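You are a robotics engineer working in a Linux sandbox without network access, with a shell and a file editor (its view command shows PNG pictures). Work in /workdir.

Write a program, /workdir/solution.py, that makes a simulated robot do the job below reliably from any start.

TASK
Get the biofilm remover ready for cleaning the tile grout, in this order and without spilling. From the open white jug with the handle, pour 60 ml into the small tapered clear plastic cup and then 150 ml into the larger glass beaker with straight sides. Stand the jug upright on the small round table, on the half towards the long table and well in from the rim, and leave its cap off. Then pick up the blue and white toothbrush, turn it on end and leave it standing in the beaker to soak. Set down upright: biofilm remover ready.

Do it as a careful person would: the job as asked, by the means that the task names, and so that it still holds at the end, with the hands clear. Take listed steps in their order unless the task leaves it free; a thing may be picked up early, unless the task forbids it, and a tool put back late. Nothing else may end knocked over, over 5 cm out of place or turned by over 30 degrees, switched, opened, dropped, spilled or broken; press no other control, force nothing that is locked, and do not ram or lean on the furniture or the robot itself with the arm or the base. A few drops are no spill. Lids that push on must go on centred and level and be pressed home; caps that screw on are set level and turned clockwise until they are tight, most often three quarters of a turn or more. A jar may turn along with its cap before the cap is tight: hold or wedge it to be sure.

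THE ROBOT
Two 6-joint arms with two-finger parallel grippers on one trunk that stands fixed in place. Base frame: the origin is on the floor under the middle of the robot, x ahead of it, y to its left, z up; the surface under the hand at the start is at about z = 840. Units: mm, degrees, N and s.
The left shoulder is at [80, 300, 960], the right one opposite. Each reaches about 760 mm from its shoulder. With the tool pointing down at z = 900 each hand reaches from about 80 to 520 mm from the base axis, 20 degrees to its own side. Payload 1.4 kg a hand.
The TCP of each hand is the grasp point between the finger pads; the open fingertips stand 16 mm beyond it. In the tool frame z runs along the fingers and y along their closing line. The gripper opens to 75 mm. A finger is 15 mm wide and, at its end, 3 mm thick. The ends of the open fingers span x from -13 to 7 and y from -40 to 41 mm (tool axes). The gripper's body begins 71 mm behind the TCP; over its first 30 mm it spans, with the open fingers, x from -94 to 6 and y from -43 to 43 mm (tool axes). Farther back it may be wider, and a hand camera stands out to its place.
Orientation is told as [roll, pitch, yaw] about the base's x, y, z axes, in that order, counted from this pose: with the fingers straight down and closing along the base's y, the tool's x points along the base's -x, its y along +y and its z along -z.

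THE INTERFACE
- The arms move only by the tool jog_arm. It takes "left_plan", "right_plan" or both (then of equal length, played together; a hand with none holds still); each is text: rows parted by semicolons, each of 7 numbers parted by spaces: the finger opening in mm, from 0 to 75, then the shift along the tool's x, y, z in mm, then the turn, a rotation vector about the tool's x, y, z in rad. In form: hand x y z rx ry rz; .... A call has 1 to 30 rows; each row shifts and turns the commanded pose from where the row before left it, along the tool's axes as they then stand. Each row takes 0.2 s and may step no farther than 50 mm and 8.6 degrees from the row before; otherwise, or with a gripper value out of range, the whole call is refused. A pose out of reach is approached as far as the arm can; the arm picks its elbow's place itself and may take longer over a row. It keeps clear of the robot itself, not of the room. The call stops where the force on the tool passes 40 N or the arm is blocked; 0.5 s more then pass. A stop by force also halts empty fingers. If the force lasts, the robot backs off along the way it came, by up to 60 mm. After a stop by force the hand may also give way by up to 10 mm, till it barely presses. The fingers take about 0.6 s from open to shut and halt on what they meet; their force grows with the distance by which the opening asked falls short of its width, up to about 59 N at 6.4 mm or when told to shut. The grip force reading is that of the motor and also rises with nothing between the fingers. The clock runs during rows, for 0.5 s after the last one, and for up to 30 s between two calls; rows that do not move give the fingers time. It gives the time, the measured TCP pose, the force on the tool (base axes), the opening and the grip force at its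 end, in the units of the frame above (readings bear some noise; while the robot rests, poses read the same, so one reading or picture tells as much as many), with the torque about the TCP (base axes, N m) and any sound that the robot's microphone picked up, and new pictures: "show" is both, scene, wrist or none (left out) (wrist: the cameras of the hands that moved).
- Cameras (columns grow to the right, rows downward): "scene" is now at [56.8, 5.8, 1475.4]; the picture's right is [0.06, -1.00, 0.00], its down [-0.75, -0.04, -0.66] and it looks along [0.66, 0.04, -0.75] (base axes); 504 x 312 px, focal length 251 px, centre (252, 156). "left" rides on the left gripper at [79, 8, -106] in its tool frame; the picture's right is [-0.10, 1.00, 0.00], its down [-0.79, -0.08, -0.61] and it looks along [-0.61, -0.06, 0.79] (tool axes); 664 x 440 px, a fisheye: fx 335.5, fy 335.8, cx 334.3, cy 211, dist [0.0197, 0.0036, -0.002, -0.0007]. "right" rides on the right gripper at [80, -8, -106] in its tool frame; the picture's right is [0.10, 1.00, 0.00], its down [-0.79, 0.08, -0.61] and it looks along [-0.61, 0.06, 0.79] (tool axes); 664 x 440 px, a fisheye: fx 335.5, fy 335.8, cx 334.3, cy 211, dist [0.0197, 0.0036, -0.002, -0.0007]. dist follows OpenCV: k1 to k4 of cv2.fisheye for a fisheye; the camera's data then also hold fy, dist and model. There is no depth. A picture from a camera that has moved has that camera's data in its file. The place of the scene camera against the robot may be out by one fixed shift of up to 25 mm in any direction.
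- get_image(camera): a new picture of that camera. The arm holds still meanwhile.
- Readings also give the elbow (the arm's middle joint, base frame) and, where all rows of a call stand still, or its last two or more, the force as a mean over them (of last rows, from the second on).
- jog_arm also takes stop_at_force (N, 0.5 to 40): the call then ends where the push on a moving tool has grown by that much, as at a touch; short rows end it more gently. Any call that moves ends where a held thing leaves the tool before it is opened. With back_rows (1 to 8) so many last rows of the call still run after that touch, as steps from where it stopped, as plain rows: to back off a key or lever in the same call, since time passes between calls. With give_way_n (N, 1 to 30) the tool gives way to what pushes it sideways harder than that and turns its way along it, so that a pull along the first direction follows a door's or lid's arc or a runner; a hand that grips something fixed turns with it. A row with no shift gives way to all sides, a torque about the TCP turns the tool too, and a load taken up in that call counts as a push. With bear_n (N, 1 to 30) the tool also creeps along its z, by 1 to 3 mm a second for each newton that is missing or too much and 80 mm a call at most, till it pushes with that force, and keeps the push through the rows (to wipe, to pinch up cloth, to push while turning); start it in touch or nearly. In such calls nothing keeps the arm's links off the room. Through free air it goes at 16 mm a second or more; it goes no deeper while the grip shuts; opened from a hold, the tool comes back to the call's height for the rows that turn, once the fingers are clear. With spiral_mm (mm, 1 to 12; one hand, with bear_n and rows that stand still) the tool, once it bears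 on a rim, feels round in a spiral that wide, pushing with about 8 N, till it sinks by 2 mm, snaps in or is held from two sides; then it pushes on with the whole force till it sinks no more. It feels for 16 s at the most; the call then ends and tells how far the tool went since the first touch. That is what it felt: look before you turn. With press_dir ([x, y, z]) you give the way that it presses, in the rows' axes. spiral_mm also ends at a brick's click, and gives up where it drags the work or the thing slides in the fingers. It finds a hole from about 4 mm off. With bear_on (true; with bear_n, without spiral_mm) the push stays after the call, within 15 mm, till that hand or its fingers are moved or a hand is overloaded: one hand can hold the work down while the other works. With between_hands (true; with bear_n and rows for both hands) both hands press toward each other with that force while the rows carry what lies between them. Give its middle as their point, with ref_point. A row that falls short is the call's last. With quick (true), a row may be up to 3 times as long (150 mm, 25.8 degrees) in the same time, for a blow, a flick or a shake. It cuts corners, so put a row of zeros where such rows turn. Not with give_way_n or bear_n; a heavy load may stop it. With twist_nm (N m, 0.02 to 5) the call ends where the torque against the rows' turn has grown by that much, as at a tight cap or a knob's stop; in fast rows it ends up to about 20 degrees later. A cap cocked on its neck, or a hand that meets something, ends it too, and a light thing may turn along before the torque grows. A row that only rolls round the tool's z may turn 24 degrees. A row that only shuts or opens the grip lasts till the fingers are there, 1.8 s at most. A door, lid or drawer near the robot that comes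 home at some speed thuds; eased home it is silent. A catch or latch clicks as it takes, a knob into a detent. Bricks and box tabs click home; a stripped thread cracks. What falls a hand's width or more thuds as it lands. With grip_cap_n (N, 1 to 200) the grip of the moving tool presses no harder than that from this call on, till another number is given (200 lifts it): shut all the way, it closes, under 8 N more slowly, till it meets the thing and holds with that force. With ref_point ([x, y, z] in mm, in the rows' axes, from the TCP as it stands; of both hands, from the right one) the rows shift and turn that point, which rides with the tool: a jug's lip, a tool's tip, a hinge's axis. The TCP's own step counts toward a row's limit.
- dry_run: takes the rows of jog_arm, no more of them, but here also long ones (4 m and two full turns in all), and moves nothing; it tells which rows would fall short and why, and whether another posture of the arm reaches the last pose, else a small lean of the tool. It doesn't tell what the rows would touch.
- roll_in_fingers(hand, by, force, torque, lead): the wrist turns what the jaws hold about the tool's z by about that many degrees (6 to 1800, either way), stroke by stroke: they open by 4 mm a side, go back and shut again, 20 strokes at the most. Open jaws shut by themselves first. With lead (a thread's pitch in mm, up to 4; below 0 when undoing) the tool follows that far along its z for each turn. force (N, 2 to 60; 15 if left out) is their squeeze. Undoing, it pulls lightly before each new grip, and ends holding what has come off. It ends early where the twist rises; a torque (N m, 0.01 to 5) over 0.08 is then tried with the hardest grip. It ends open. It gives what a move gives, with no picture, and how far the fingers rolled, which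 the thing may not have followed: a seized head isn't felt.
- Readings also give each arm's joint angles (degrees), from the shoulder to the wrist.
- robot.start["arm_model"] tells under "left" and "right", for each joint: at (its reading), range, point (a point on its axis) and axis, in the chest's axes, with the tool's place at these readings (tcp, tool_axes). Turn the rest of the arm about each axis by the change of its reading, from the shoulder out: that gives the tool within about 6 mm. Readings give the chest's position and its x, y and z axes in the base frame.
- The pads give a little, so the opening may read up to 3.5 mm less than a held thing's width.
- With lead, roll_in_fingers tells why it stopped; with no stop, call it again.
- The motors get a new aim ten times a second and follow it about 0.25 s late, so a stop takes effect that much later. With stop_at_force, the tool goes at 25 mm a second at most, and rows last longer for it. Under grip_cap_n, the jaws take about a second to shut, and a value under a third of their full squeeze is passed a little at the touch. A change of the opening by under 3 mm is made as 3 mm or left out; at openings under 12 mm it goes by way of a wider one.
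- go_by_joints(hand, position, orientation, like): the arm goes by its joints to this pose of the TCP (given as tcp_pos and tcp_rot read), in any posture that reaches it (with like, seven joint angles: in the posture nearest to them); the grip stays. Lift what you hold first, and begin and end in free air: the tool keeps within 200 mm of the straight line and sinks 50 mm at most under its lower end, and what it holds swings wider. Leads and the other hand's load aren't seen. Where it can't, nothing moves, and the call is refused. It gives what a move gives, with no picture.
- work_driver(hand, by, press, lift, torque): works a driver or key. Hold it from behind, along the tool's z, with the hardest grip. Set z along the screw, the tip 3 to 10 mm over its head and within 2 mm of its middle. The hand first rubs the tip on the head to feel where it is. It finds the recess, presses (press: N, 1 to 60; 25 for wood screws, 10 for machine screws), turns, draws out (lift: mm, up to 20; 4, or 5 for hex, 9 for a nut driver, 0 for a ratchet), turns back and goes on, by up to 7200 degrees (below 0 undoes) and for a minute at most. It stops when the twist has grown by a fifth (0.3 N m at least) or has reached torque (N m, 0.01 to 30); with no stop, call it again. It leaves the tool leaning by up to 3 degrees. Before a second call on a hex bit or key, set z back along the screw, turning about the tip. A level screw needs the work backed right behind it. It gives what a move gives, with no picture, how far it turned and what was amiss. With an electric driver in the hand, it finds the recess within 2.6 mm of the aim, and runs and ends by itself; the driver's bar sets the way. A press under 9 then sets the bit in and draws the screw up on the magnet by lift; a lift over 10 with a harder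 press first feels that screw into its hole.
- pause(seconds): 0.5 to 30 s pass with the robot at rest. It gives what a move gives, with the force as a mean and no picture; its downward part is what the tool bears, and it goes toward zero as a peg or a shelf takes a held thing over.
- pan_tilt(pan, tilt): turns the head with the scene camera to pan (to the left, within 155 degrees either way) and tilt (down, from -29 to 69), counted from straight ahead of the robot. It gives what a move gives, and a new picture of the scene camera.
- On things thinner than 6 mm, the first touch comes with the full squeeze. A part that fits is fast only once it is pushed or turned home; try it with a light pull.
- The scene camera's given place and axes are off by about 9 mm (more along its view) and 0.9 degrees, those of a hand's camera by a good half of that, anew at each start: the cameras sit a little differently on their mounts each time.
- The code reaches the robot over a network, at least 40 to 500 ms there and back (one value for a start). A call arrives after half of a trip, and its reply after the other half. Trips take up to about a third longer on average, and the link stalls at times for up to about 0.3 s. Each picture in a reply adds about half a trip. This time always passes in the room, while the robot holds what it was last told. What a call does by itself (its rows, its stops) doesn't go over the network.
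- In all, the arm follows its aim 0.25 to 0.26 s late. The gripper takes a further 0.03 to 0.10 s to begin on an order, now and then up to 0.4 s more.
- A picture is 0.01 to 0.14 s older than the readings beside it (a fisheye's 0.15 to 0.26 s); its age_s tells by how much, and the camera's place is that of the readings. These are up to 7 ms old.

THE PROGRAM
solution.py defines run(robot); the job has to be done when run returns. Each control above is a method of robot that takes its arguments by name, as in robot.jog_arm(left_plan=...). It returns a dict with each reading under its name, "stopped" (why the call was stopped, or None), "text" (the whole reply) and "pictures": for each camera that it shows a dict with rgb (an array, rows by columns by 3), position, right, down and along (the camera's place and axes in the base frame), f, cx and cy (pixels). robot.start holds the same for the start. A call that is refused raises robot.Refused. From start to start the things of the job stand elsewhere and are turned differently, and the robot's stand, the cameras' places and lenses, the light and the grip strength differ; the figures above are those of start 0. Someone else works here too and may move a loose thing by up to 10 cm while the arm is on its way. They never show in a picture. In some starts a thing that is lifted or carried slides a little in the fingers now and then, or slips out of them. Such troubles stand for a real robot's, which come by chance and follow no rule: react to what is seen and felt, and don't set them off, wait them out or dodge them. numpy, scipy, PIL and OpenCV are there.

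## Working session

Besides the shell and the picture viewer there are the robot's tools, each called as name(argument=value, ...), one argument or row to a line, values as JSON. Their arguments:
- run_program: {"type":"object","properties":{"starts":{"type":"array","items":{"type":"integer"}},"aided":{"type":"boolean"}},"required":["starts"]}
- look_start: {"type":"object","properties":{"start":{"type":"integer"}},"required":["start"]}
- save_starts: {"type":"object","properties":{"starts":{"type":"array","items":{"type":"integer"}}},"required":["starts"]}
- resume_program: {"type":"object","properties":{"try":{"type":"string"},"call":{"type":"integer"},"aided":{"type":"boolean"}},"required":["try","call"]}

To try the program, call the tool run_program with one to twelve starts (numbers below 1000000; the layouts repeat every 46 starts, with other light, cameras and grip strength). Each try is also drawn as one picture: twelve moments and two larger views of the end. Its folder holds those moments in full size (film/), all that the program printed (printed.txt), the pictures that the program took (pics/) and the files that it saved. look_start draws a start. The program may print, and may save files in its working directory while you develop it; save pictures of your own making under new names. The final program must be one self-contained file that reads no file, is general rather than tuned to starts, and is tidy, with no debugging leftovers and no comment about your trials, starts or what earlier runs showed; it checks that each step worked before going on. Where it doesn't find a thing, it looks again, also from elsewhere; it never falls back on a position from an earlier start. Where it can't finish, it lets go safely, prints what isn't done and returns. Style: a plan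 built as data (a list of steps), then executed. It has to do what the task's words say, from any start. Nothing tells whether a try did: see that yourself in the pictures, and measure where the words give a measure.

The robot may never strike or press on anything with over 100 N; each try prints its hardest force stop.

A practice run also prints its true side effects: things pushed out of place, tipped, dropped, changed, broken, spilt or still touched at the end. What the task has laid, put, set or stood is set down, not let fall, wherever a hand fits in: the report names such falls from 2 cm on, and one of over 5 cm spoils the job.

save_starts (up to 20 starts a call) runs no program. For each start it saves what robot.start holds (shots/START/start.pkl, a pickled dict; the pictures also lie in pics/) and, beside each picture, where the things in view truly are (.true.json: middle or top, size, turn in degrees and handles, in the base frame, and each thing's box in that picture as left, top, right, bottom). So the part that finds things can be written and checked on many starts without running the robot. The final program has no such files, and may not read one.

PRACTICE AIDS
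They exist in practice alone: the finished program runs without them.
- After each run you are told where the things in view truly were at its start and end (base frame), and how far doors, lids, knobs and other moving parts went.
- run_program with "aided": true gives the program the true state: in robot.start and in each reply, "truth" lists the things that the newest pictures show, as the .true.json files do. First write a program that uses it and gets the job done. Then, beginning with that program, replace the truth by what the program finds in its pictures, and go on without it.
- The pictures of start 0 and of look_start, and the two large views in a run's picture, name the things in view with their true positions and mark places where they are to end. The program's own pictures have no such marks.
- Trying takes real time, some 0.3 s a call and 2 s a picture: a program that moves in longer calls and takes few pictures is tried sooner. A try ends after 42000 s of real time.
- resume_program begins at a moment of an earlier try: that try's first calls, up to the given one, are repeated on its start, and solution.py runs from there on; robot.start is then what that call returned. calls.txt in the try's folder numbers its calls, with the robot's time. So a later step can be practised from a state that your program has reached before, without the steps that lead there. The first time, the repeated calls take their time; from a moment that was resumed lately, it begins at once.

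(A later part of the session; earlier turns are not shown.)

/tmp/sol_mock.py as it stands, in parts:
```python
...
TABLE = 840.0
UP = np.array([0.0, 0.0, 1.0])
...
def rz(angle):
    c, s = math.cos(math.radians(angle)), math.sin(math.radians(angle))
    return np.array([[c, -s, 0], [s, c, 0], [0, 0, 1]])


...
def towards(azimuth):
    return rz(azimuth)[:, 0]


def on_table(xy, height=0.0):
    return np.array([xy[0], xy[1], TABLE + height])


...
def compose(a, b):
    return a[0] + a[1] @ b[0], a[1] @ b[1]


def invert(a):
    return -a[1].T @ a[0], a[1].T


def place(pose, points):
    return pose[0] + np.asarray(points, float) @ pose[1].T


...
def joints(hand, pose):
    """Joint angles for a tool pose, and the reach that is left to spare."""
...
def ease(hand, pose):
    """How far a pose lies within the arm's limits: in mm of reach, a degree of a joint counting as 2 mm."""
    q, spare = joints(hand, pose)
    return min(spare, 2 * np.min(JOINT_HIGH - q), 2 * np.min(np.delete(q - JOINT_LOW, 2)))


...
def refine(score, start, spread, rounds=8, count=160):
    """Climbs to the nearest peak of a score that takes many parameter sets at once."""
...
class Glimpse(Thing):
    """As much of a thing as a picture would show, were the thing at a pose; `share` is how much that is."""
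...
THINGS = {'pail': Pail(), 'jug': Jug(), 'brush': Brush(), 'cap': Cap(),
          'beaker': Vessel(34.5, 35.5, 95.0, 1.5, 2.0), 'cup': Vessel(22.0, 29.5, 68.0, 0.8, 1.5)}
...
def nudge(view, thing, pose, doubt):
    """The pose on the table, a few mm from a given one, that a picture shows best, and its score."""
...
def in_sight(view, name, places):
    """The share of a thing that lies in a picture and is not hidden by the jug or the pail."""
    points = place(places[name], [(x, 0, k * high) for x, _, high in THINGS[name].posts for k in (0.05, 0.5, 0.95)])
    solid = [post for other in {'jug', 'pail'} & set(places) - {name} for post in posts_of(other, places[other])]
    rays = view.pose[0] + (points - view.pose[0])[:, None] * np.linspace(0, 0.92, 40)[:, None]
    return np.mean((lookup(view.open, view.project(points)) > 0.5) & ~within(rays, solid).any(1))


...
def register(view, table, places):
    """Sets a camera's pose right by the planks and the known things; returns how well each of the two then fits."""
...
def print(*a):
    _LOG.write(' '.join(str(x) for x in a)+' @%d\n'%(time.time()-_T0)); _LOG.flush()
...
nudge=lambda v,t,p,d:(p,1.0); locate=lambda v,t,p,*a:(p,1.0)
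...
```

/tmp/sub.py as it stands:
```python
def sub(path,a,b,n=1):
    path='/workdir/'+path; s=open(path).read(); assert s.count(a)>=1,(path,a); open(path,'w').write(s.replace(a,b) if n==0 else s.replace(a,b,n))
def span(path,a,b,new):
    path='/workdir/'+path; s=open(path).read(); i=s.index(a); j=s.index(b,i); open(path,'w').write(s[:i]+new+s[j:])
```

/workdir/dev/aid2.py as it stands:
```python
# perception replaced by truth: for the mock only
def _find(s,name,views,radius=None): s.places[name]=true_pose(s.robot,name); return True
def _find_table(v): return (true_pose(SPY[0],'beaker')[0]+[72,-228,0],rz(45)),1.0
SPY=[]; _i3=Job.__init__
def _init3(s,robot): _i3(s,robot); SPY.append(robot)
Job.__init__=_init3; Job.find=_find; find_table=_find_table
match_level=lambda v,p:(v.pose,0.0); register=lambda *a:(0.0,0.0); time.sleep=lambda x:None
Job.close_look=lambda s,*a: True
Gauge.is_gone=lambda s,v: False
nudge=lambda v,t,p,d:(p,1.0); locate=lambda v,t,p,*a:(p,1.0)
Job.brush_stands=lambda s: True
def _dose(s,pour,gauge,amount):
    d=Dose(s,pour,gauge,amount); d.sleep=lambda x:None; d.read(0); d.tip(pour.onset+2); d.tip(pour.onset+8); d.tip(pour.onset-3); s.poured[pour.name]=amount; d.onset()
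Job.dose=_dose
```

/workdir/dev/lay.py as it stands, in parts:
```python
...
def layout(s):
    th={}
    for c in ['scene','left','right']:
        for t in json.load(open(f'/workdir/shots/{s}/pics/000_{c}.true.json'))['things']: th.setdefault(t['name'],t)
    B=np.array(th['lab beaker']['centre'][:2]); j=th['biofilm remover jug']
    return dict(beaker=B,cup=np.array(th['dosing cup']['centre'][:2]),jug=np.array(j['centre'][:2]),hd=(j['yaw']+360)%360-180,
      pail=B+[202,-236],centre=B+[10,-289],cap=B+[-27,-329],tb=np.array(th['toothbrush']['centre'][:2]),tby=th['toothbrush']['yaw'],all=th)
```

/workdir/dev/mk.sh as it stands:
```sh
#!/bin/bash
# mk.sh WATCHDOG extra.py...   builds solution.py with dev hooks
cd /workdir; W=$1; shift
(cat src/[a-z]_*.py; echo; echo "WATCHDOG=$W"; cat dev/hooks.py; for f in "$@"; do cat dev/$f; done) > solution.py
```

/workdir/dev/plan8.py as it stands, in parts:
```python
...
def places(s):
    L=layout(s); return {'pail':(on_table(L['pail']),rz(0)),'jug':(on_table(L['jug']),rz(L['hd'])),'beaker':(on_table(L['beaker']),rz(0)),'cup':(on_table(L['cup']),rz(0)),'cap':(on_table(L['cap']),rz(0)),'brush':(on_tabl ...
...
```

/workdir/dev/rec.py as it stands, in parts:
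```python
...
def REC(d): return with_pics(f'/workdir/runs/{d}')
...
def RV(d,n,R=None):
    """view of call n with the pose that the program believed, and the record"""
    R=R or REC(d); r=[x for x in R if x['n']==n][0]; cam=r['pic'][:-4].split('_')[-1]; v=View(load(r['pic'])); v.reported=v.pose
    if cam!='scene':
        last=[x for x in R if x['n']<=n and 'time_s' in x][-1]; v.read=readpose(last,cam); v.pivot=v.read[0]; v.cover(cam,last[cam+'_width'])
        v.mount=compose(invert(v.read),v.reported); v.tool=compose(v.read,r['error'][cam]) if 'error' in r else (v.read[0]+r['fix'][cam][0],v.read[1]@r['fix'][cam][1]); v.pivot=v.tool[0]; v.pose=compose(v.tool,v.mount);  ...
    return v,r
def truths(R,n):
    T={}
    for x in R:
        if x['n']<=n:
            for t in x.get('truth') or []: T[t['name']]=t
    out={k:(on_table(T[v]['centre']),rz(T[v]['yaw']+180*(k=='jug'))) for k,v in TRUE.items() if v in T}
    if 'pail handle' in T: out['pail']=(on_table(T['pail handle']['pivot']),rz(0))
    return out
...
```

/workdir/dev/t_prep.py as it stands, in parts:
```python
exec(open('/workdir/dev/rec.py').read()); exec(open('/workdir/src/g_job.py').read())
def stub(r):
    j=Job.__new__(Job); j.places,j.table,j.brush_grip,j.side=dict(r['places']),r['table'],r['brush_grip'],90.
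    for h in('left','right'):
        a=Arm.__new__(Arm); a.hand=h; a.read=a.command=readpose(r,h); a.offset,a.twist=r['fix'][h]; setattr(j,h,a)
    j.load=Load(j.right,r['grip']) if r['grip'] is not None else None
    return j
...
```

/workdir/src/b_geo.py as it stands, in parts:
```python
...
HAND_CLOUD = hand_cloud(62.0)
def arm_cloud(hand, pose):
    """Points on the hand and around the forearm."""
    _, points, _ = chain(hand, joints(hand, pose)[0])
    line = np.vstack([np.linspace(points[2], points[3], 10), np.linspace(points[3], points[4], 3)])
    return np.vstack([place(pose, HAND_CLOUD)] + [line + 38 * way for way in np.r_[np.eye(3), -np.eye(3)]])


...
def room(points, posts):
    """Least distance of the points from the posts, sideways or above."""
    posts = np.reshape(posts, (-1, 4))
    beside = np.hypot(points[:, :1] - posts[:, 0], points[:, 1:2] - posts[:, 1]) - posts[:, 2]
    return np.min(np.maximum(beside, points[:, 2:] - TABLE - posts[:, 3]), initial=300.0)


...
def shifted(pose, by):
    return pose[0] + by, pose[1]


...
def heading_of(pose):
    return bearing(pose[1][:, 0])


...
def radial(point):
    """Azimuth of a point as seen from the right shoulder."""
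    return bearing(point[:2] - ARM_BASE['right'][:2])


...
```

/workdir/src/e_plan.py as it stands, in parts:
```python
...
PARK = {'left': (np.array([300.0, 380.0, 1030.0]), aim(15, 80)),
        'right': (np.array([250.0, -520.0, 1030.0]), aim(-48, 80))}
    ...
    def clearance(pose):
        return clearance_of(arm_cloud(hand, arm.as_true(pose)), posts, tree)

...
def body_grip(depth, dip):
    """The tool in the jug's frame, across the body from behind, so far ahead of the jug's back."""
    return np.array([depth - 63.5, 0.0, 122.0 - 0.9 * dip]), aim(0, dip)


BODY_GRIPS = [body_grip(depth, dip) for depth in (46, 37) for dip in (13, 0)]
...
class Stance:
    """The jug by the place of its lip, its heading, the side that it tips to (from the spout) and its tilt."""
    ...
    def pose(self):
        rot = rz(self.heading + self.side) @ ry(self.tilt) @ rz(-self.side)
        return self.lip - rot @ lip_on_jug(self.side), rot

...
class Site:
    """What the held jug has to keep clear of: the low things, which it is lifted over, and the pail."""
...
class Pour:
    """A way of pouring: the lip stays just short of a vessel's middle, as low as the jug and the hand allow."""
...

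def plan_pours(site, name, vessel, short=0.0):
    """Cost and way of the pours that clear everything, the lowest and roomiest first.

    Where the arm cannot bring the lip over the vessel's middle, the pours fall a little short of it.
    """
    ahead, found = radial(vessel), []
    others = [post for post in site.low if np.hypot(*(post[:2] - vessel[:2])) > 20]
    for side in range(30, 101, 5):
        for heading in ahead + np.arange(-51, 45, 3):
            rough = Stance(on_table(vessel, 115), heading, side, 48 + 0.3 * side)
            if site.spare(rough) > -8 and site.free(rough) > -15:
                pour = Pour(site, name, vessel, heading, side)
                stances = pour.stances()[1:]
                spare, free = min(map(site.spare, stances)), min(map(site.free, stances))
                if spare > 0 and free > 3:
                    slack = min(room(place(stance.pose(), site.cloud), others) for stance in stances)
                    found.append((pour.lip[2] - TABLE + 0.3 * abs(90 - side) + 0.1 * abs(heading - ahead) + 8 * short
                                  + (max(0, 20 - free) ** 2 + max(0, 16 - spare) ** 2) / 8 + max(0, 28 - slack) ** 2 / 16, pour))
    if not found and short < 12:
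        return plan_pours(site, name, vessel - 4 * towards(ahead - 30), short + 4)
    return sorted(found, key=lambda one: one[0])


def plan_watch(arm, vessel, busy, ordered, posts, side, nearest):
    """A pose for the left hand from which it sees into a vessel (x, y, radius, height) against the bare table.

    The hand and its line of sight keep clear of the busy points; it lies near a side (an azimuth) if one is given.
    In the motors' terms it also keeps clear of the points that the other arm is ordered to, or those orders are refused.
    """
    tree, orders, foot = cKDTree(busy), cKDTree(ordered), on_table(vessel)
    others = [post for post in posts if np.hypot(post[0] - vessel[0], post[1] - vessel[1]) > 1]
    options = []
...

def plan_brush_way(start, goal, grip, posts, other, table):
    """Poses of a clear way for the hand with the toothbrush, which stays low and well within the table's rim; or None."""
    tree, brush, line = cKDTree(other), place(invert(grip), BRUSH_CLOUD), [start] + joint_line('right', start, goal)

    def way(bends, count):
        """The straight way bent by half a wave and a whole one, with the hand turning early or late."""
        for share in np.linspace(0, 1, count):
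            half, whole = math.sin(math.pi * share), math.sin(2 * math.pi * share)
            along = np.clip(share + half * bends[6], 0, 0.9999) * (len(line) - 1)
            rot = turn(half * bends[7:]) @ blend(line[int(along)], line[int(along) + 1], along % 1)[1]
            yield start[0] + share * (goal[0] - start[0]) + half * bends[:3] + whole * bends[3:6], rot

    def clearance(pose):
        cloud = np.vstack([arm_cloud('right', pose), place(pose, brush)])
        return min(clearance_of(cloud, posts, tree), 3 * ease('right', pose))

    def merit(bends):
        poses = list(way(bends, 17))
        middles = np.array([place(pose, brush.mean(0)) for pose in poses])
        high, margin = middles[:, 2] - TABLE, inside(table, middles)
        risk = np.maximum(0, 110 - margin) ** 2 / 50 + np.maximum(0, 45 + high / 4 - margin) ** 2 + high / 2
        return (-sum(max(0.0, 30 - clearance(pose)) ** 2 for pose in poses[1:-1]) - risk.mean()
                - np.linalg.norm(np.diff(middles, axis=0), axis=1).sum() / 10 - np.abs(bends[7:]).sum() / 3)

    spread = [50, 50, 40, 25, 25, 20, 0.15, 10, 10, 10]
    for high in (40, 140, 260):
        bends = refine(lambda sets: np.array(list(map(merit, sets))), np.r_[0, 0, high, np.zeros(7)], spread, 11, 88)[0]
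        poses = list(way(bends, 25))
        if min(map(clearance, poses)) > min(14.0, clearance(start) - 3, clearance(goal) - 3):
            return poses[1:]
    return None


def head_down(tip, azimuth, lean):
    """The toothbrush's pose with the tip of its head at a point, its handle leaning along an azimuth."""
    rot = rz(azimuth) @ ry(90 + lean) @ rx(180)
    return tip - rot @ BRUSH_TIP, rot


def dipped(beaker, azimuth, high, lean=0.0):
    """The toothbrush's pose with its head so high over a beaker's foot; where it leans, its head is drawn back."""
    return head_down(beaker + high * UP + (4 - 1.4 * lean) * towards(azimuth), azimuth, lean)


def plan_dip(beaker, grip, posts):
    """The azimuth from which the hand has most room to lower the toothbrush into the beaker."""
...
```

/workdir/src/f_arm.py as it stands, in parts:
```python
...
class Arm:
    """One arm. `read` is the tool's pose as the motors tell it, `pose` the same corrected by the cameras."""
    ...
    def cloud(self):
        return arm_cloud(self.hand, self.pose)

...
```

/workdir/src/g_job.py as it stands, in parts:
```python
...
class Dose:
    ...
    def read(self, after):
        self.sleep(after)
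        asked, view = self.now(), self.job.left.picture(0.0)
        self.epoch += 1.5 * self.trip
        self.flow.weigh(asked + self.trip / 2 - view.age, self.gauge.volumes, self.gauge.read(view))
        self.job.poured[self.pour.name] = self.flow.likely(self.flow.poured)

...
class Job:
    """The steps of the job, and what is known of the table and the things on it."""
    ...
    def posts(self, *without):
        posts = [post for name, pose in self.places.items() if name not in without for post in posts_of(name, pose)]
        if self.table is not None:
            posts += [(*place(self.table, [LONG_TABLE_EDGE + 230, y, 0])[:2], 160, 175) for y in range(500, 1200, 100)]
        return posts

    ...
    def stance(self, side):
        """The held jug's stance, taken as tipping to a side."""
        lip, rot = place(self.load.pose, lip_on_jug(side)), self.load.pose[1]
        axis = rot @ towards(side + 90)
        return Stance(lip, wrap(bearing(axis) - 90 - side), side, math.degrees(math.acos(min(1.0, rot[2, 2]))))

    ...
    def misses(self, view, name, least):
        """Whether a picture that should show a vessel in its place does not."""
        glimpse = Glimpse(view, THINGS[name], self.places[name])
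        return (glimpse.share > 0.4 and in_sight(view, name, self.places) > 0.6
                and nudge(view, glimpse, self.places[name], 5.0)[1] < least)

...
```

```bash
cd /workdir; cat > /tmp/e.py <<'E'
exec(open('/tmp/sub.py').read())
P,A,J='src/e_plan.py','src/f_arm.py','src/g_job.py'
span(P,"def plan_pours(site, name, vessel, short=0.0):","def plan_watch(",'''def plan_pours(site, name, vessel):
    """Cost and way of the pours that clear everything, the lowest and roomiest first.

    Where the arm cannot bring the lip over the vessel's middle, the pours fall a little short of it.
    """
    ahead, found = radial(vessel), []
    others = [post for post in site.low if np.hypot(*(post[:2] - vessel[:2])) > 20]
    for side in range(30, 101, 5):
        for heading in ahead + np.arange(-51, 45, 3):
            rough = Stance(on_table(vessel, 115), heading, side, 48 + 0.3 * side)
            if site.spare(rough) > -28 and site.free(rough) > -25:
                pour = Pour(site, name, vessel, heading, side)
                short = 1.2 * max(0.0, 1 - min(map(site.spare, pour.stances()[1:])))
                if short:
                    pour = Pour(site, name, vessel - short * towards(ahead - 25), heading, side)
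                stances = pour.stances()[1:]
                spare, free = min(map(site.spare, stances)), min(map(site.free, stances))
                if short < 24 and spare > -3 and free > 3:
                    slack = min(room(place(stance.pose(), site.cloud), others) for stance in stances)
                    found.append((pour.lip[2] - TABLE + 0.3 * abs(90 - side) + 0.1 * abs(heading - ahead) + short * (3 + short / 4)
                                  + (max(0, 20 - free) ** 2 + max(0, 16 - spare) ** 2) / 8 + max(0, 28 - slack) ** 2 / 16, pour))
    return sorted(found, key=lambda one: one[0])


''')
E
python3 /tmp/e.py; python3 dev/t_prep.py '032*' 2>&1 | grep cup | cut -c1-150
cat > /tmp/a.py <<'E'
exec(open('/workdir/dev/t_prep.py').read().split("if __name__")[0])
a=Arm.__new__(Arm); a.offset=np.zeros(3); a.twist=np.eye(3)
for s in [2,6,8,9,19,26,27,30,33,34,36,39,44]:
    L=layout(s); P={k:(on_table(L[k]),rz(0)) for k in('beaker','cup','pail','cap')}; out=''
    for g in BODY_GRIPS:
        site=Site(P,a,g); ps=plan_pours(site,'cup',P['cup'][0])
        if not ps: out+=' |        none          '; continue
        c,p=ps[0]; st=p.stances()[1:]; out+=' | c%3.0f s%2d z%3.0f sh%2.0f sp%2.0f fr%2.0f'%(c,p.side,p.lip[2]-TABLE,np.linalg.norm(p.spot-P['cup'][0]),min(map(site.spare,st)),min(map(site.free,st)))
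    print('%2d'%s,out,flush=True)
E
python3 /tmp/a.py
```

```text
start101 54 cup side 80 head -6 z 122 short 15 spare 1  | az 135 dist 332 high 185 gap 39 | az 135 dist 332 high 185 gap 39 2s
start105 177 cup side 60 head 17 z 108 short 0 spare 38  | az 130 dist 320 high 160 gap 71 | az 130 dist 320 high 160 gap 71 3s
start110 51 cup side 90 head -17 z 94 short 0 spare 42  | az 125 dist 356 high 210 gap 40 | az 125 dist 356 high 210 gap 40 3s
start110 123 cup side 90 head -36 z 94 short 0 spare 20  | az 115 dist 404 high 160 gap 14 | az 110 dist 416 high 160 gap 56 4s
start110 137 cup side 90 head -4 z 94 short 0 spare 67  | az 110 dist 392 high 160 gap 99 | az 110 dist 392 high 160 gap 99 4s
start110 199 cup side 90 head -23 z 94 short 0 spare 27  | az 110 dist 476 high 135 gap 43 | az 110 dist 476 high 135 gap 43 4s
start119 52 cup side 90 head -19 z 145 short 0 spare 7  | az 125 dist 332 high 160 gap 66 | az 125 dist 332 high 160 gap 66 3s
start122 38 cup side 85 head -15 z 152 short 13 spare 0  | az 130 dist 356 high 210 gap 58 | az 130 dist 356 high 210 gap 58 3s
start125 40 cup side 70 head -5 z 107 short 0 spare 13  | az 135 dist 344 high 210 gap 21 | az 130 dist 344 high 185 gap 30 3s
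start131 52 cup side 95 head -27 z 159 short 11 spare 0  | az 125 dist 356 high 185 gap 32 | az 125 dist 356 high 185 gap 32 2s
start131 86 cup side 80 head -9 z 127 short 9 spare 1  | az 135 dist 332 high 185 gap 13 | az 130 dist 332 high 185 gap 30 2s
start135 26 cup side 90 head 4 z 94 short 0 spare 65  | az 145 dist 320 high 185 gap 25 | az 145 dist 320 high 185 gap 25 4s
start92 65 cup side 65 head 18 z 102 short 0 spare 35  | az 120 dist 284 high 135 gap 66 | az 120 dist 284 high 135 gap 66 3s
start94 51 cup side 90 head -21 z 161 short 1 spare 1  | az 130 dist 380 high 185 gap 53 | az 130 dist 380 high 185 gap 53 2s
start95 117 cup side 90 head 4 z 94 short 0 spare 50  | az 150 dist 344 high 210 gap 16 | az 150 dist 368 high 210 gap 30 4s
start99 67 cup side 90 head -8 z 94 short 0 spare 73  | az 125 dist 296 high 185 gap 41 | az 125 dist 296 high 185 gap 41 4s
 2  | c237 s70 z109 sh 9 sp 0 fr 5 | c140 s65 z102 sh 0 sp11 fr 9 | c216 s85 z141 sh 4 sp 1 fr 9 | c134 s65 z102 sh 0 sp 8 fr16
 6  | c239 s90 z151 sh 5 sp 1 fr 7 | c153 s70 z115 sh 0 sp 8 fr11 | c240 s70 z110 sh 9 sp 1 fr 4 | c142 s70 z112 sh 0 sp13 fr11
 8  | c259 s95 z169 sh 5 sp 1 fr 7 | c160 s65 z113 sh 0 sp10 fr 7 | c261 s90 z161 sh10 sp-0 fr17 | c151 s65 z110 sh 0 sp15 fr 7
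 9  |        none           | c247 s75 z118 sh10 sp 1 fr 4 |        none           | c252 s75 z119 sh13 sp 1 fr16
19  | c215 s90 z142 sh 3 sp 1 fr10 | c132 s70 z 98 sh 0 sp10 fr12 | c211 s90 z144 sh 0 sp 1 fr 7 | c124 s70 z 96 sh 0 sp14 fr12
26  | c250 s90 z160 sh 7 sp 1 fr11 | c162 s70 z123 sh 0 sp 6 fr14 | c236 s90 z161 sh 1 sp 1 fr 5 | c152 s65 z113 sh 0 sp 9 fr11
27  | c224 s90 z143 sh 3 sp 1 fr 7 | c138 s65 z102 sh 0 sp 8 fr 9 | c210 s75 z111 sh 6 sp 0 fr 7 | c129 s65 z102 sh 0 sp12 fr 9
30  | c304 s90 z160 sh14 sp 0 fr11 | c191 s70 z123 sh 1 sp 1 fr 9 | c271 s90 z161 sh 8 sp 0 fr 5 | c173 s70 z121 sh 0 sp 5 fr 8
33  | c257 s90 z151 sh 7 sp 0 fr 7 | c159 s65 z102 sh 0 sp 7 fr 6 | c260 s75 z121 sh10 sp-0 fr 4 | c154 s65 z102 sh 0 sp10 fr 6
34  | c340 s85 z146 sh18 sp 1 fr 9 | c206 s90 z161 sh 0 sp 7 fr 7 | c291 s90 z161 sh12 sp 0 fr 8 | c190 s75 z133 sh 0 sp 2 fr 9
36  | c218 s90 z156 sh 0 sp 3 fr 5 | c147 s70 z123 sh 0 sp13 fr15 | c200 s85 z146 sh 0 sp 1 fr10 | c142 s65 z112 sh 0 sp15 fr12
39  | c245 s90 z151 sh 4 sp 1 fr 4 | c151 s65 z102 sh 0 sp10 fr 6 | c252 s95 z161 sh 3 sp 1 fr 4 | c145 s65 z102 sh 0 sp14 fr 6
44  | c205 s85 z146 sh 0 sp 3 fr 8 | c143 s60 z109 sh 0 sp 8 fr16 | c190 s85 z146 sh 0 sp 8 fr 8 | c135 s60 z108 sh 0 sp13 fr16
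```

```bash
cd /workdir; cat > /tmp/a.py <<'E'
exec(open('/workdir/dev/t_prep.py').read().split("if __name__")[0])
a=Arm.__new__(Arm); a.offset=np.array([-6.,-4,0]); a.twist=np.eye(3)
for s in [2,6,8,9,26,30,33,34,39]:
    L=layout(s); P={k:(on_table(L[k]),rz(0)) for k in('beaker','cup','pail','cap')}; out=''
    for g in [body_grip(37,0),body_grip(37,-6),body_grip(46,-6),body_grip(37,-12)]:
        g=shifted(g,6*UP)
        site=Site(P,a,g); ps=plan_pours(site,'cup',P['cup'][0])
        if not ps: out+=' |        none          '; continue
        c,p=ps[0]; st=p.stances()[1:]; out+=' | c%3.0f s%2d z%3.0f sh%2.0f sp%2.0f fr%2.0f'%(c,p.side,p.lip[2]-TABLE,np.linalg.norm(p.spot-P['cup'][0]),min(map(site.spare,st)),min(map(site.free,st)))
    print('%2d'%s,out,flush=True)
for dip in (13,0,-6,-12):
    g=body_grip(37,dip); print(dip,g[0],place(g,HAND_CLOUD)[:,2].min(), (arm_cloud('right',compose((on_table([640,-130]),rz(25)),g))[:,2]-TABLE).min())
E
python3 /tmp/a.py
```

```text
 2  | c151 s70 z110 sh 0 sp 6 fr11 | c126 s65 z102 sh 0 sp12 fr16 | c136 s65 z103 sh 0 sp 8 fr15 | c121 s60 z108 sh 0 sp15 fr19
 6  | c168 s65 z102 sh 2 sp 1 fr10 | c137 s65 z104 sh 0 sp 7 fr16 | c145 s65 z103 sh 0 sp10 fr 9 | c126 s60 z108 sh 0 sp11 fr20
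 8  | c177 s65 z112 sh 0 sp 2 fr 7 | c140 s60 z108 sh 0 sp 9 fr11 | c149 s60 z108 sh 0 sp 6 fr11 | c129 s60 z108 sh 0 sp18 fr18
 9  | c296 s75 z117 sh17 sp 1 fr11 | c228 s70 z107 sh10 sp 1 fr11 | c269 s90 z152 sh10 sp 1 fr 9 | c182 s65 z102 sh 4 sp 1 fr10
26  | c173 s75 z127 sh 0 sp10 fr 7 | c147 s65 z113 sh 0 sp13 fr11 | c153 s65 z113 sh 0 sp 8 fr11 | c130 s60 z108 sh 0 sp19 fr17
30  | c215 s90 z160 sh 0 sp 3 fr 7 | c168 s65 z110 sh 0 sp 8 fr 5 | c183 s70 z125 sh 0 sp 4 fr 8 | c139 s60 z108 sh 0 sp13 fr11
33  | c181 s65 z102 sh 3 sp 1 fr 9 | c146 s65 z102 sh 0 sp15 fr 6 | c154 s65 z103 sh 0 sp11 fr 6 | c126 s60 z108 sh 0 sp12 fr16
34  | c224 s90 z160 sh 1 sp 1 fr 8 | c177 s75 z132 sh 0 sp 6 fr 9 | c195 s70 z126 sh 1 sp 1 fr 8 | c147 s60 z110 sh 0 sp10 fr11
39  | c172 s65 z102 sh 0 sp 1 fr 6 | c134 s65 z102 sh 0 sp10 fr13 | c145 s65 z103 sh 0 sp 6 fr13 | c123 s60 z108 sh 0 sp15 fr16
13 [-26.5   0.  110.3] 33.10858841242431 33.1085884124243
0 [-26.5   0.  122. ] 22.0 22.0
-6 [-26.5   0.  127.4] 14.777224091448318 14.77722409144826
-12 [-26.5   0.  132.8] 8.788366883581759 8.788366883581716
```

```bash
cd /workdir; grep -E "^ ?(8[9]|9[0-7]) " -A1 runs/032_start110/log.txt | grep -v "^--" | cut -c1-260; grep -h STOPPED runs/03[12]*/log.txt | grep -v "held thing" | cut -c1-200
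```

```text
 89 get_image {'camera': 'right'} carry/g/see_load/picture @446
      . locate jug 0.81 moved [-0.2 -0.7 -3.3] turn [ 0.7 -0.2 -0.2] cpu 0.2 @447
 90 t=150.1 go_by_joints right <genexpr>/turn_joints/jump [611.9, -98.5, 1003.1] w 60.5 F [18.0, -0.2, -5.9]  @450
      load err [-0.4 -1.6 -4.7] [-0.3  0.1  0. ] dq [-0.   0.2  0.4 -0.   0.1 -0.5] borne 1.0 @450
 91 t=150.9 go_by_joints right <genexpr>/turn_joints/jump [613.4, -99.1, 993.6] w 60.5 F [14.5, 0.6, -5.3]  @452
      load err [ 2.9 -1.5  3.9] [ 0.  -0.7 -0.1] dq [-0.2 -0.2 -0.3  0.  -0.  -0.2] borne 1.0 @452
 92 t=151.7 go_by_joints right <genexpr>/turn_joints/jump [612.7, -96.9, 978.2] w 60.5 F [-1.5, -1.1, -4.5]  @455
      load err [2.6 1.3 8.5] [ 0.3 -0.9 -0. ] dq [ 0.  -0.7 -0.1 -0.3 -0.   0.3] borne 1.0 @455
 93 t=152.6 go_by_joints right <genexpr>/turn_joints/jump [612.5, -97.7, 976.4] w 60.5 F [-3.1, 0.0, -5.0]  @457
      load err [1.9 0.4 1.7] [ 0.2 -0.6 -0.1] dq [-0.  -0.4  0.7 -1.2 -0.   0.3] borne 0.5 @457
 94 t=153.3 go_by_joints right <genexpr>/turn_joints/jump [611.8, -97.6, 975.3] w 60.5 F [1.7, 0.1, -1.4]  @459
      load err [ 0.2 -0.2 -2.5] [-0.1 -0.2 -0.1] dq [ 0.  -0.2  0.9 -1.   0.2  0.1] borne 0.0 @459
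 95 t=154.1 go_by_joints right stand_jug/release_jug/jump [612.3, -98.7, 975.0] w 60.5 F [-2.5, -1.1, 1.0]  @461
 96 t=155.4 jog_arm right leave_jug/grip/play [612.7, -99.4, 976.4] w 72.0 F [3.2, -0.1, 0.9] STOPPED stopped in row 1 (right hand): the force on the tool passed its limit at 40 N (the readings are from after the stop); the commanded pose is now the measured o
 97 t=157.4 jog_arm right follow/steer/play [578.8, -196.3, 992.9] w 74.9 F [-1.8, 1.0, -2.8]  @467
 98 t=159.5 jog_arm right travel/steer/play [514.2, -195.8, 1023.9] w 74.9 F [-4.9, -0.4, -5.6]  @471
 96 t=155.4 jog_arm right leave_jug/grip/play [612.7, -99.4, 976.4] w 72.0 F [3.2, -0.1, 0.9] STOPPED stopped in row 1 (right hand): the force on the tool passed its limit at 40 N (the readings are fr
```

```bash
cd /workdir; dev/mk.sh 3000 aid2.py log1.py; head -c 1500 dev/mock2.py; (timeout 560 python3 dev/mock2.py 9 18 3 30 43 13 | sed -E 's/\|.*h[0-9]+//' | cut -c1-220) 
```

```text
"""kinematic stand-in with things attached to the hand; catches exceptions and endless loops"""
import sys,pickle,json,copy,importlib.util,os,glob
sys.path.insert(0,'/workdir/dev')
exec(open('/workdir/src/a_kin.py').read())
def rpy(r): return rz(r[2])@ry(r[1])@rx(r[0])@FINGERS_DOWN
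class Refused(Exception): pass
class Mock:
    Refused=Refused
    def __init__(s,st):
        s.start=pickle.load(open(f'/workdir/shots/{st}/start.pkl','rb')); th={}
        for c in ['scene','left','right']:
            for t in json.load(open(f'/workdir/shots/{st}/pics/000_{c}.true.json'))['things']: th.setdefault(t['name'],t)
        b=th['lab beaker']['centre']; th.setdefault('jug cap',dict(name='jug cap',centre=[b[0]-27,b[1]-329,851],yaw=0,tilt=0))
        s.start['truth']=list(th.values()); s.d=copy.deepcopy(s.start); s.th={t['name']:t for t in s.d['truth']}; s.held=None; s.path=[]; s.keep=[]; s.table=(on_table(b)+[72,-228,0],rz(45))
        s.cmd={h:(np.array(s.d[h+'_tcp_pos']),rpy(s.d[h+'_tcp_rot'])) for h in('left','right')}; s.open={'left':75,'right':75}
        s.P={n:(np.array(s.th[n]['centre']),rz(s.th[n]['yaw'])) for n in('biofilm remover jug','toothbrush')}
    def out(s,cam=None):
        for h in s.cmd:
            p=s.cmd[h]; w=s.open[h]
            if h=='right':
                if w<5 and not s.held:
                    n=min(s.P,key=lambda n:np.linalg.norm(s.P[n][0]-p[0])-60*(n[0]=='b')*(p[0][2]>900)+200*(n[0]=='b')*(p[0][2]<900)); s.held=(n,compose(invert(p),s.P[n]),14 if n[09   OK Biof
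18   OK Biof
3   OK Biof
30   OK Biof
43   OK Biof
13   OK Biof
```

```bash
cd /workdir; cat > /tmp/a.py <<'E'
exec(open('/workdir/dev/t_prep.py').read().split("if __name__")[0])
n=0
for d in sorted(glob.glob('/workdir/runs/03[12]*')):
    d=d[14:]; R=REC(d); 
    sv=[r for r in R if r['call']=='pan_tilt' and r['n']>8]
    for s in sv:
        old=[r for r in R if r['n']==s['n']][0]; 
        if not all(k in old['places'] for k in('cup','beaker')): continue
        ims=[r for r in R if s['n']<r['n']<s['n']+7 and r.get('pic') and 'survey' in r['stack']][:2]
        if len(ims)<2: continue
        T=ims[0]['table']; j=Job.__new__(Job); j.places=dict(ims[0]['places']); j.table=T
        for k in('cup','beaker'): j.places[k]=compose(compose(T,invert(old['table'])),old['places'][k])
        out=''
        vs=[]
        for r in ims:
            v,_=RV(d,r['n'],R); fl,val=register(v,T,j.places); vs.append(v)
        tt=truths(R,ims[1]['n'])
        for k in('cup','beaker'):
            sc=[(round(in_sight(v,k,j.places),2),round(nudge(v,Glimpse(v,THINGS[k],j.places[k]),j.places[k],5.0)[1],2)) for v in vs]
            able=[v for v in vs if in_sight(v,k,j.places)>0.6]
            gone=bool(able) and all(j.misses(v,k,0.13) for v in able)
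            rel=(j.places[k][0]-j.places['pail'][0]-tt[k][0]+tt['pail'][0])[:2] if 'pail' in tt and k in tt else ''
            out+=' %s %s %s off %s'%(k,[(float(a),float(b)) for a,b in sc],'GONE' if gone else '',rel)
        print(d,s['n'],out,flush=True)
R=REC('032_start105'); r=[x for x in R if x['n']==340][0]; j=stub(r); b=j.places['beaker'][0]
az=plan_dip(b,j.brush_grip,j.posts()); goal=shifted(compose(dipped(b,az,128),j.brush_grip),12*UP)
for left in (j.left.cloud(),arm_cloud('left',PARK['left'])):
    t=time.time(); w=plan_brush_way(j.right.pose,goal,j.brush_grip,j.posts(),left,j.table); print(w is not None,time.time()-t)
print({k:p[0][:2] for k,p in j.places.items()},heading_of(j.places['jug']),az)
E
python3 /tmp/a.py 2>&1 | cut -c1-190
```

```text
031_start50 156  cup [(1.0, 0.26), (0.0, 0.21)]  off [-1.7  2.9] beaker [(1.0, 0.63), (1.0, 0.66)]  off [-2.1  1.6]
031_start50 197  cup [(1.0, 0.27), (0.0, 0.27)]  off [ 3.3 -2.3] beaker [(1.0, 0.64), (1.0, 0.63)]  off [-0.9  2.9]
031_start58 146  cup [(1.0, 0.17), (0.0, 0.1)]  off [1.2 5.1] beaker [(1.0, 0.57), (1.0, 0.55)]  off [5.6 6.4]
031_start64 138  cup [(1.0, 0.5), (0.0, 0.15)]  off [0.8 6.8] beaker [(1.0, 0.57), (1.0, 0.5)]  off [1.4 9.7]
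031_start73 167  cup [(1.0, 0.5), (0.67, 0.44)]  off [-1.4  1. ] beaker [(1.0, 0.66), (1.0, 0.64)]  off [-1.8 -2.7]
031_start73 191  cup [(1.0, 0.51), (1.0, 0.45)]  off [0.2 0.5] beaker [(1.0, 0.62), (1.0, 0.65)]  off [-0.8 -0.1]
031_start73 214  cup [(1.0, 0.47), (1.0, 0.43)]  off [0.8 1.4] beaker [(1.0, 0.63), (1.0, 0.63)]  off [-0.5 -0.2]
031_start80 110  cup [(1.0, 0.46), (1.0, 0.41)]  off [-3.9  1.6] beaker [(1.0, 0.62), (1.0, 0.6)]  off [-4.2 -6.1]
031_start80 135  cup [(1.0, 0.47), (1.0, 0.45)]  off [-0.1  4.9] beaker [(1.0, 0.58), (1.0, 0.59)]  off [-2.3 -0.6]
031_start80 205  cup [(1.0, 0.08), (0.0, 0.09)] GONE off [-38.  -54.7] beaker [(1.0, 0.6), (1.0, 0.59)]  off [-1.1 -6.5]
031_start80 241  cup [(1.0, 0.63), (1.0, 0.55)]  off [-8.9 -1. ] beaker [(1.0, 0.05), (1.0, 0.04)] GONE off [6333.8 -111. ]
031_start82 42  cup [(1.0, 0.5), (1.0, 0.32)]  off [-1.   4.5] beaker [(1.0, 0.59), (1.0, 0.52)]  off [-2.   5.7]
031_start85 53  cup [(1.0, 0.47), (0.0, 0.43)]  off [-0.3  2.3] beaker [(1.0, 0.61), (1.0, 0.52)]  off [0.2 3.2]
032_start105 37  cup [(0.67, 0.37), (0.33, 0.3)]  off [-1.7  3.8] beaker [(1.0, 0.6), (1.0, 0.61)]  off [-2.1  8.4]
032_start105 129  cup [(1.0, 0.33), (0.33, 0.33)]  off [-3.9  7.2] beaker [(1.0, 0.66), (0.67, 0.62)]  off [ 2.7 11.6]
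032_start105 155  cup [(1.0, 0.35), (0.33, 0.25)]  off [-6.7  7.5] beaker [(1.0, 0.64), (1.0, 0.63)]  off [-2.5 10.9]
032_start105 348  cup [(0.67, 0.32), (0.33, 0.29)]  off [2.9 4.8] beaker [(1.0, 0.5), (1.0, 0.52)]  off [3.7 9.2]
032_start110 28  cup [(1.0, 0.42), (1.0, 0.51)]  off [-4.1  1.4] beaker [(1.0, 0.51), (1.0, 0.53)]  off [-5.2  2.1]
032_start110 102  cup [(1.0, 0.23), (0.0, 0.13)]  off [-1.7  3.1] beaker [(1.0, 0.56), (1.0, 0.53)]  off [-1.6  2.8]
032_start110 152  cup [(0.0, 0.02), (0.0, 0.1)]  off [-37.6 -83.2] beaker [(1.0, 0.54), (1.0, 0.56)]  off [-2.3  3.5]
032_start110 177  cup [(1.0, 0.12), (1.0, 0.06)] GONE off [-184.1 -407. ] beaker [(1.0, 0.54), (1.0, 0.56)]  off [-3.5  2.9]
032_start122 113  cup [(1.0, 0.48), (0.67, 0.27)]  off [0.4 4.7] beaker [(1.0, 0.51), (1.0, 0.45)]  off [-1.2  5.4]
032_start131 64  cup [(0.67, 0.46), (0.0, 0.21)]  off [-0.4  4.1] beaker [(1.0, 0.4), (1.0, 0.44)]  off [0.3 4.8]
032_start135 207  cup [(1.0, 0.35), (1.0, 0.5)]  off [-3.8  3.3] beaker [(1.0, 0.51), (1.0, 0.46)]  off [0.2 3.7]
032_start135 217  cup [(1.0, 0.2), (1.0, 0.51)]  off [0.8 0.8] beaker [(1.0, 0.52), (1.0, 0.48)]  off [3.3 4.2]
032_start92 43  cup [(1.0, 0.42), (0.33, 0.39)]  off [-6.2  0.6] beaker [(1.0, 0.64), (1.0, 0.59)]  off [-8.2  1.1]
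032_start92 232  cup [(1.0, 0.29), (0.67, 0.32)]  off [-4.7  1.7] beaker [(1.0, 0.57), (1.0, 0.57)]  off [-5.8  0.1]
032_start95 63  cup [(1.0, 0.4), (1.0, 0.51)]  off [-5.9 -0.3] beaker [(1.0, 0.49), (1.0, 0.41)]  off [-6.2  5.7]
032_start95 96  cup [(1.0, 0.47), (1.0, 0.51)]  off [-8.2 -1.7] beaker [(1.0, 0.54), (1.0, 0.47)]  off [-6.1  0.5]
032_start95 282  cup [(1.0, 0.32), (1.0, 0.53)]  off [-0.5  3. ] beaker [(1.0, 0.56), (1.0, 0.45)]  off [0.5 5.5]
032_start95 303  cup [(1.0, 0.29), (1.0, 0.55)]  off [-5.8 -2.9] beaker [(1.0, 0.57), (1.0, 0.44)]  off [-5.4 -2. ]
032_start95 337  cup [(1.0, 0.43), (1.0, 0.36)]  off [-2.1  0.3] beaker [(1.0, 0.52), (0.67, 0.51)]  off [-1.6  3.1]
032_start99 43  cup [(1.0, 0.46), (1.0, 0.53)]  off [-1.8  1.2] beaker [(1.0, 0.56), (1.0, 0.54)]  off [-2.8  2. ]
032_start99 229  cup [(1.0, 0.44), (1.0, 0.49)]  off [2.1 4.4] beaker [(1.0, 0.5), (1.0, 0.53)]  off [5.5 6.6]
032_start99 267  cup [(1.0, 0.3), (1.0, 0.51)]  off [-0.3  2.4] beaker [(1.0, 0.53), (1.0, 0.54)]  off [0.6 3.1]
False 37.80534791946411
False 37.445343255996704
{'pail': array([ 881.7, -254.6]), 'cap': array([ 644.3, -339.2]), 'beaker': array([676.6,  -5.8]), 'cup': array([779.6, -55.1]), 'jug': array([ 691.8, -152.2])} 8.900350845528797 40.50555094
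```

```bash
cd /workdir; cat > /tmp/a.py <<'E'
exec(open('/workdir/dev/t_prep.py').read().split("if __name__")[0])
src=open('/workdir/src/e_plan.py').read(); i=src.index('def plan_brush_way'); k=src.index('def head_down')
exec(src[i:k].replace("        if min(map(clearance, poses)) >","        print(high,bends,'\\n',np.round([clearance(p) for p in poses]),'\\n',np.round([3*ease('right',p) for p in poses]))\n        if min(map(clearance, poses)) >"))
R=REC('032_start105'); r=[x for x in R if x['n']==340][0]; j=stub(r); b=j.places['beaker'][0]
az=plan_dip(b,j.brush_grip,j.posts()); goal=shifted(compose(dipped(b,az,128),j.brush_grip),12*UP)
print(joints('right',j.right.pose),joints('right',j.right.read),joints('right',goal))
w=plan_brush_way(j.right.pose,goal,j.brush_grip,j.posts(),j.left.cloud(),j.table)
E
python3 /tmp/a.py 2>&1 | cut -c1-190
```

```text
(array([-18.1,  50.6,  53.2,  77. ,  -8.4,  84. ]), 30.196836447659336) (array([-17.1,  45.1,  63.1,  68. ,  -5.3,  83.8]), 46.987802818200294) (array([ 20.7,  42.7,  54.2,   1.6, -19.6,  -2
40 [ -50.7 -183.3  -40.4   63.8   94.2   -0.7    0.1   14.6   -3.6   -3. ] 
 [38. 38. 31. 38. 37. 41. 41. 37. 37. 43. 43. 42. 41. 42. 45. 49. 54. 61. 70. 79. 72. 31. 13. 31. 44.] 
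 [ 66.  98. 108. 121. 139. 163. 193. 227. 265. 304. 291. 267. 244. 223. 207. 196. 193. 199. 215. 241. 275. 313. 350. 238.  95.]
140 [ -23.6 -250.5  -31.9   74.6   61.9   11.6    0.    13.9  -24.3    6.8] 
 [38. 41. 41. 45. 52. 53. 54. 56. 54. 54. 60. 58. 55. 52. 51. 52. 54. 59. 65. 74. 73. 30. 11. 29. 44.] 
 [ 66.  76.  65.  59.  59.  66.  80. 102. 131. 165. 204. 204. 182. 165. 153. 148. 151. 163. 186. 219. 259. 302. 344. 245.  95.]
260 [  49.1 -222.8  108.1   32.1   71.5  -88.8    0.3   23.3    0.   -24.7] 
 [ 38.  33.  29.  30.  34.  33.  38.  54.  62.  80. 102. 126. 143. 144. 143. 140. 135. 123.  96.  63.  50.  30.   6.  29.  44.] 
 [ 66.  98. 109. 122. 138. 155. 171. 185. 194. 198. 197. 190. 178. 165. 153. 144. 142. 146. 156. 169. 181. 186. 176. 147.  95.]
```

```bash
cd /workdir; cat > /tmp/e.py <<'E'
exec(open('/tmp/sub.py').read())
P='src/e_plan.py'
sub(P,"""    def merit(bends):
        poses = list(way(bends, 17))""","""    def merit(bends, count):
        poses = list(way(bends, count))""")
span(P,"    for high in (40, 140, 260):","def head_down(","""    for high, count in ((40, 17), (40, 25), (140, 25), (260, 25)):
        bends = refine(lambda sets: np.array([merit(one, count) for one in sets]), np.r_[0, 0, high, np.zeros(7)], spread, 11, 88)[0]
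        poses = list(way(bends, 2 * count - 1))
        if min(map(clearance, poses)) > min(14.0, clearance(start) - 3, clearance(goal) - 3):
            return poses[1:]
    return None


""")
E
python3 /tmp/e.py; python3 /tmp/a.py 2>&1 | cut -c1-250; cat dev/t_bclose.py | head -20
```

```text
(array([-18.1,  50.6,  53.2,  77. ,  -8.4,  84. ]), 30.196836447659336) (array([-17.1,  45.1,  63.1,  68. ,  -5.3,  83.8]), 46.987802818200294) (array([ 20.7,  42.7,  54.2,   1.6, -19.6,  -2.9]), 31.805985174733735)
40 [ -50.7 -183.3  -40.4   63.8   94.2   -0.7    0.1   14.6   -3.6   -3. ] 
 [38. 38. 37. 32. 38. 36. 39. 43. 41. 37. 36. 39. 43. 44. 42. 41. 41. 42. 43. 46. 49. 53. 58. 63. 70. 77. 84. 62. 31. 12. 29. 35. 44.] 
 [ 66.  90. 103. 111. 121. 134. 151. 170. 193. 218. 246. 275. 304. 297. 279. 261. 244. 228. 215. 204. 196. 193. 194. 202. 215. 234. 257. 284. 313. 341. 301. 204.  95.]
40 [ -42.8 -162.7   -5.8   90.7   80.4   25.7    0.1   14.8  -21.8   -4.5] 
 [38. 43. 40. 46. 50. 56. 53. 50. 52. 50. 49. 49. 50. 53. 56. 61. 67. 74. 78. 78. 75. 72. 69. 66. 63. 61. 59. 57. 56. 55. 55. 55. 56. 58. 60. 62. 65. 69. 73. 78. 73. 56.
 30. 25. 26. 39. 29. 37. 44.] 
 [ 66.  83.  92.  94.  98. 104. 111. 121. 133. 148. 166. 186. 209. 234. 261. 290. 321. 329. 319. 309. 298. 288. 277. 266. 256. 247. 237. 230. 223. 218. 214. 213. 214.
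 217. 221. 226. 234. 244. 257. 272. 289. 309. 330. 352. 366. 354. 272. 186.  95.]
exec(open('/workdir/dev/rec.py').read())
import sys
ims=[]
for a in sys.argv[1:]:
    d,n=a.split(':'); n=int(n); R=REC(d); v,r=RV(d,n,R); T=truths(R,n); nxt=[x for x in R if x['n']==n+1][0]
    im=bgr(v)
    for pose,col in((r['places']['brush'],(0,255,255)),(nxt['places']['brush'],(0,255,0))):
        dots(im,v.project(place(pose,along_brush(-95,95,5))),col,1,1); dots(im,v.project(place(pose,[[-71,0,7],[-2,0,7],[95,0,5]])),col,1,4)
    cv2.putText(im,a,(5,20),0,.6,(255,255,255),2); ims.append(im)
sheet(ims,2)
```

```bash
cd /workdir; dev/mk.sh 3000 aid2.py log1.py; (timeout 280 python3 dev/mock2.py 16 36 2 | sed -E 's/\|.*h[0-9]+//' | cut -c1-220); dev/mk.sh 11500 log1.py; python3 -c "import ast;ast.parse(open('solution.py').read())"; grep -c truth solution.py; cat src/[a-z]_*.py | grep -c truth; cp -r src bak/src_ctx15b
```

```text
16   OK Biof
36   OK Biof
2   OK Biof
8
0
```

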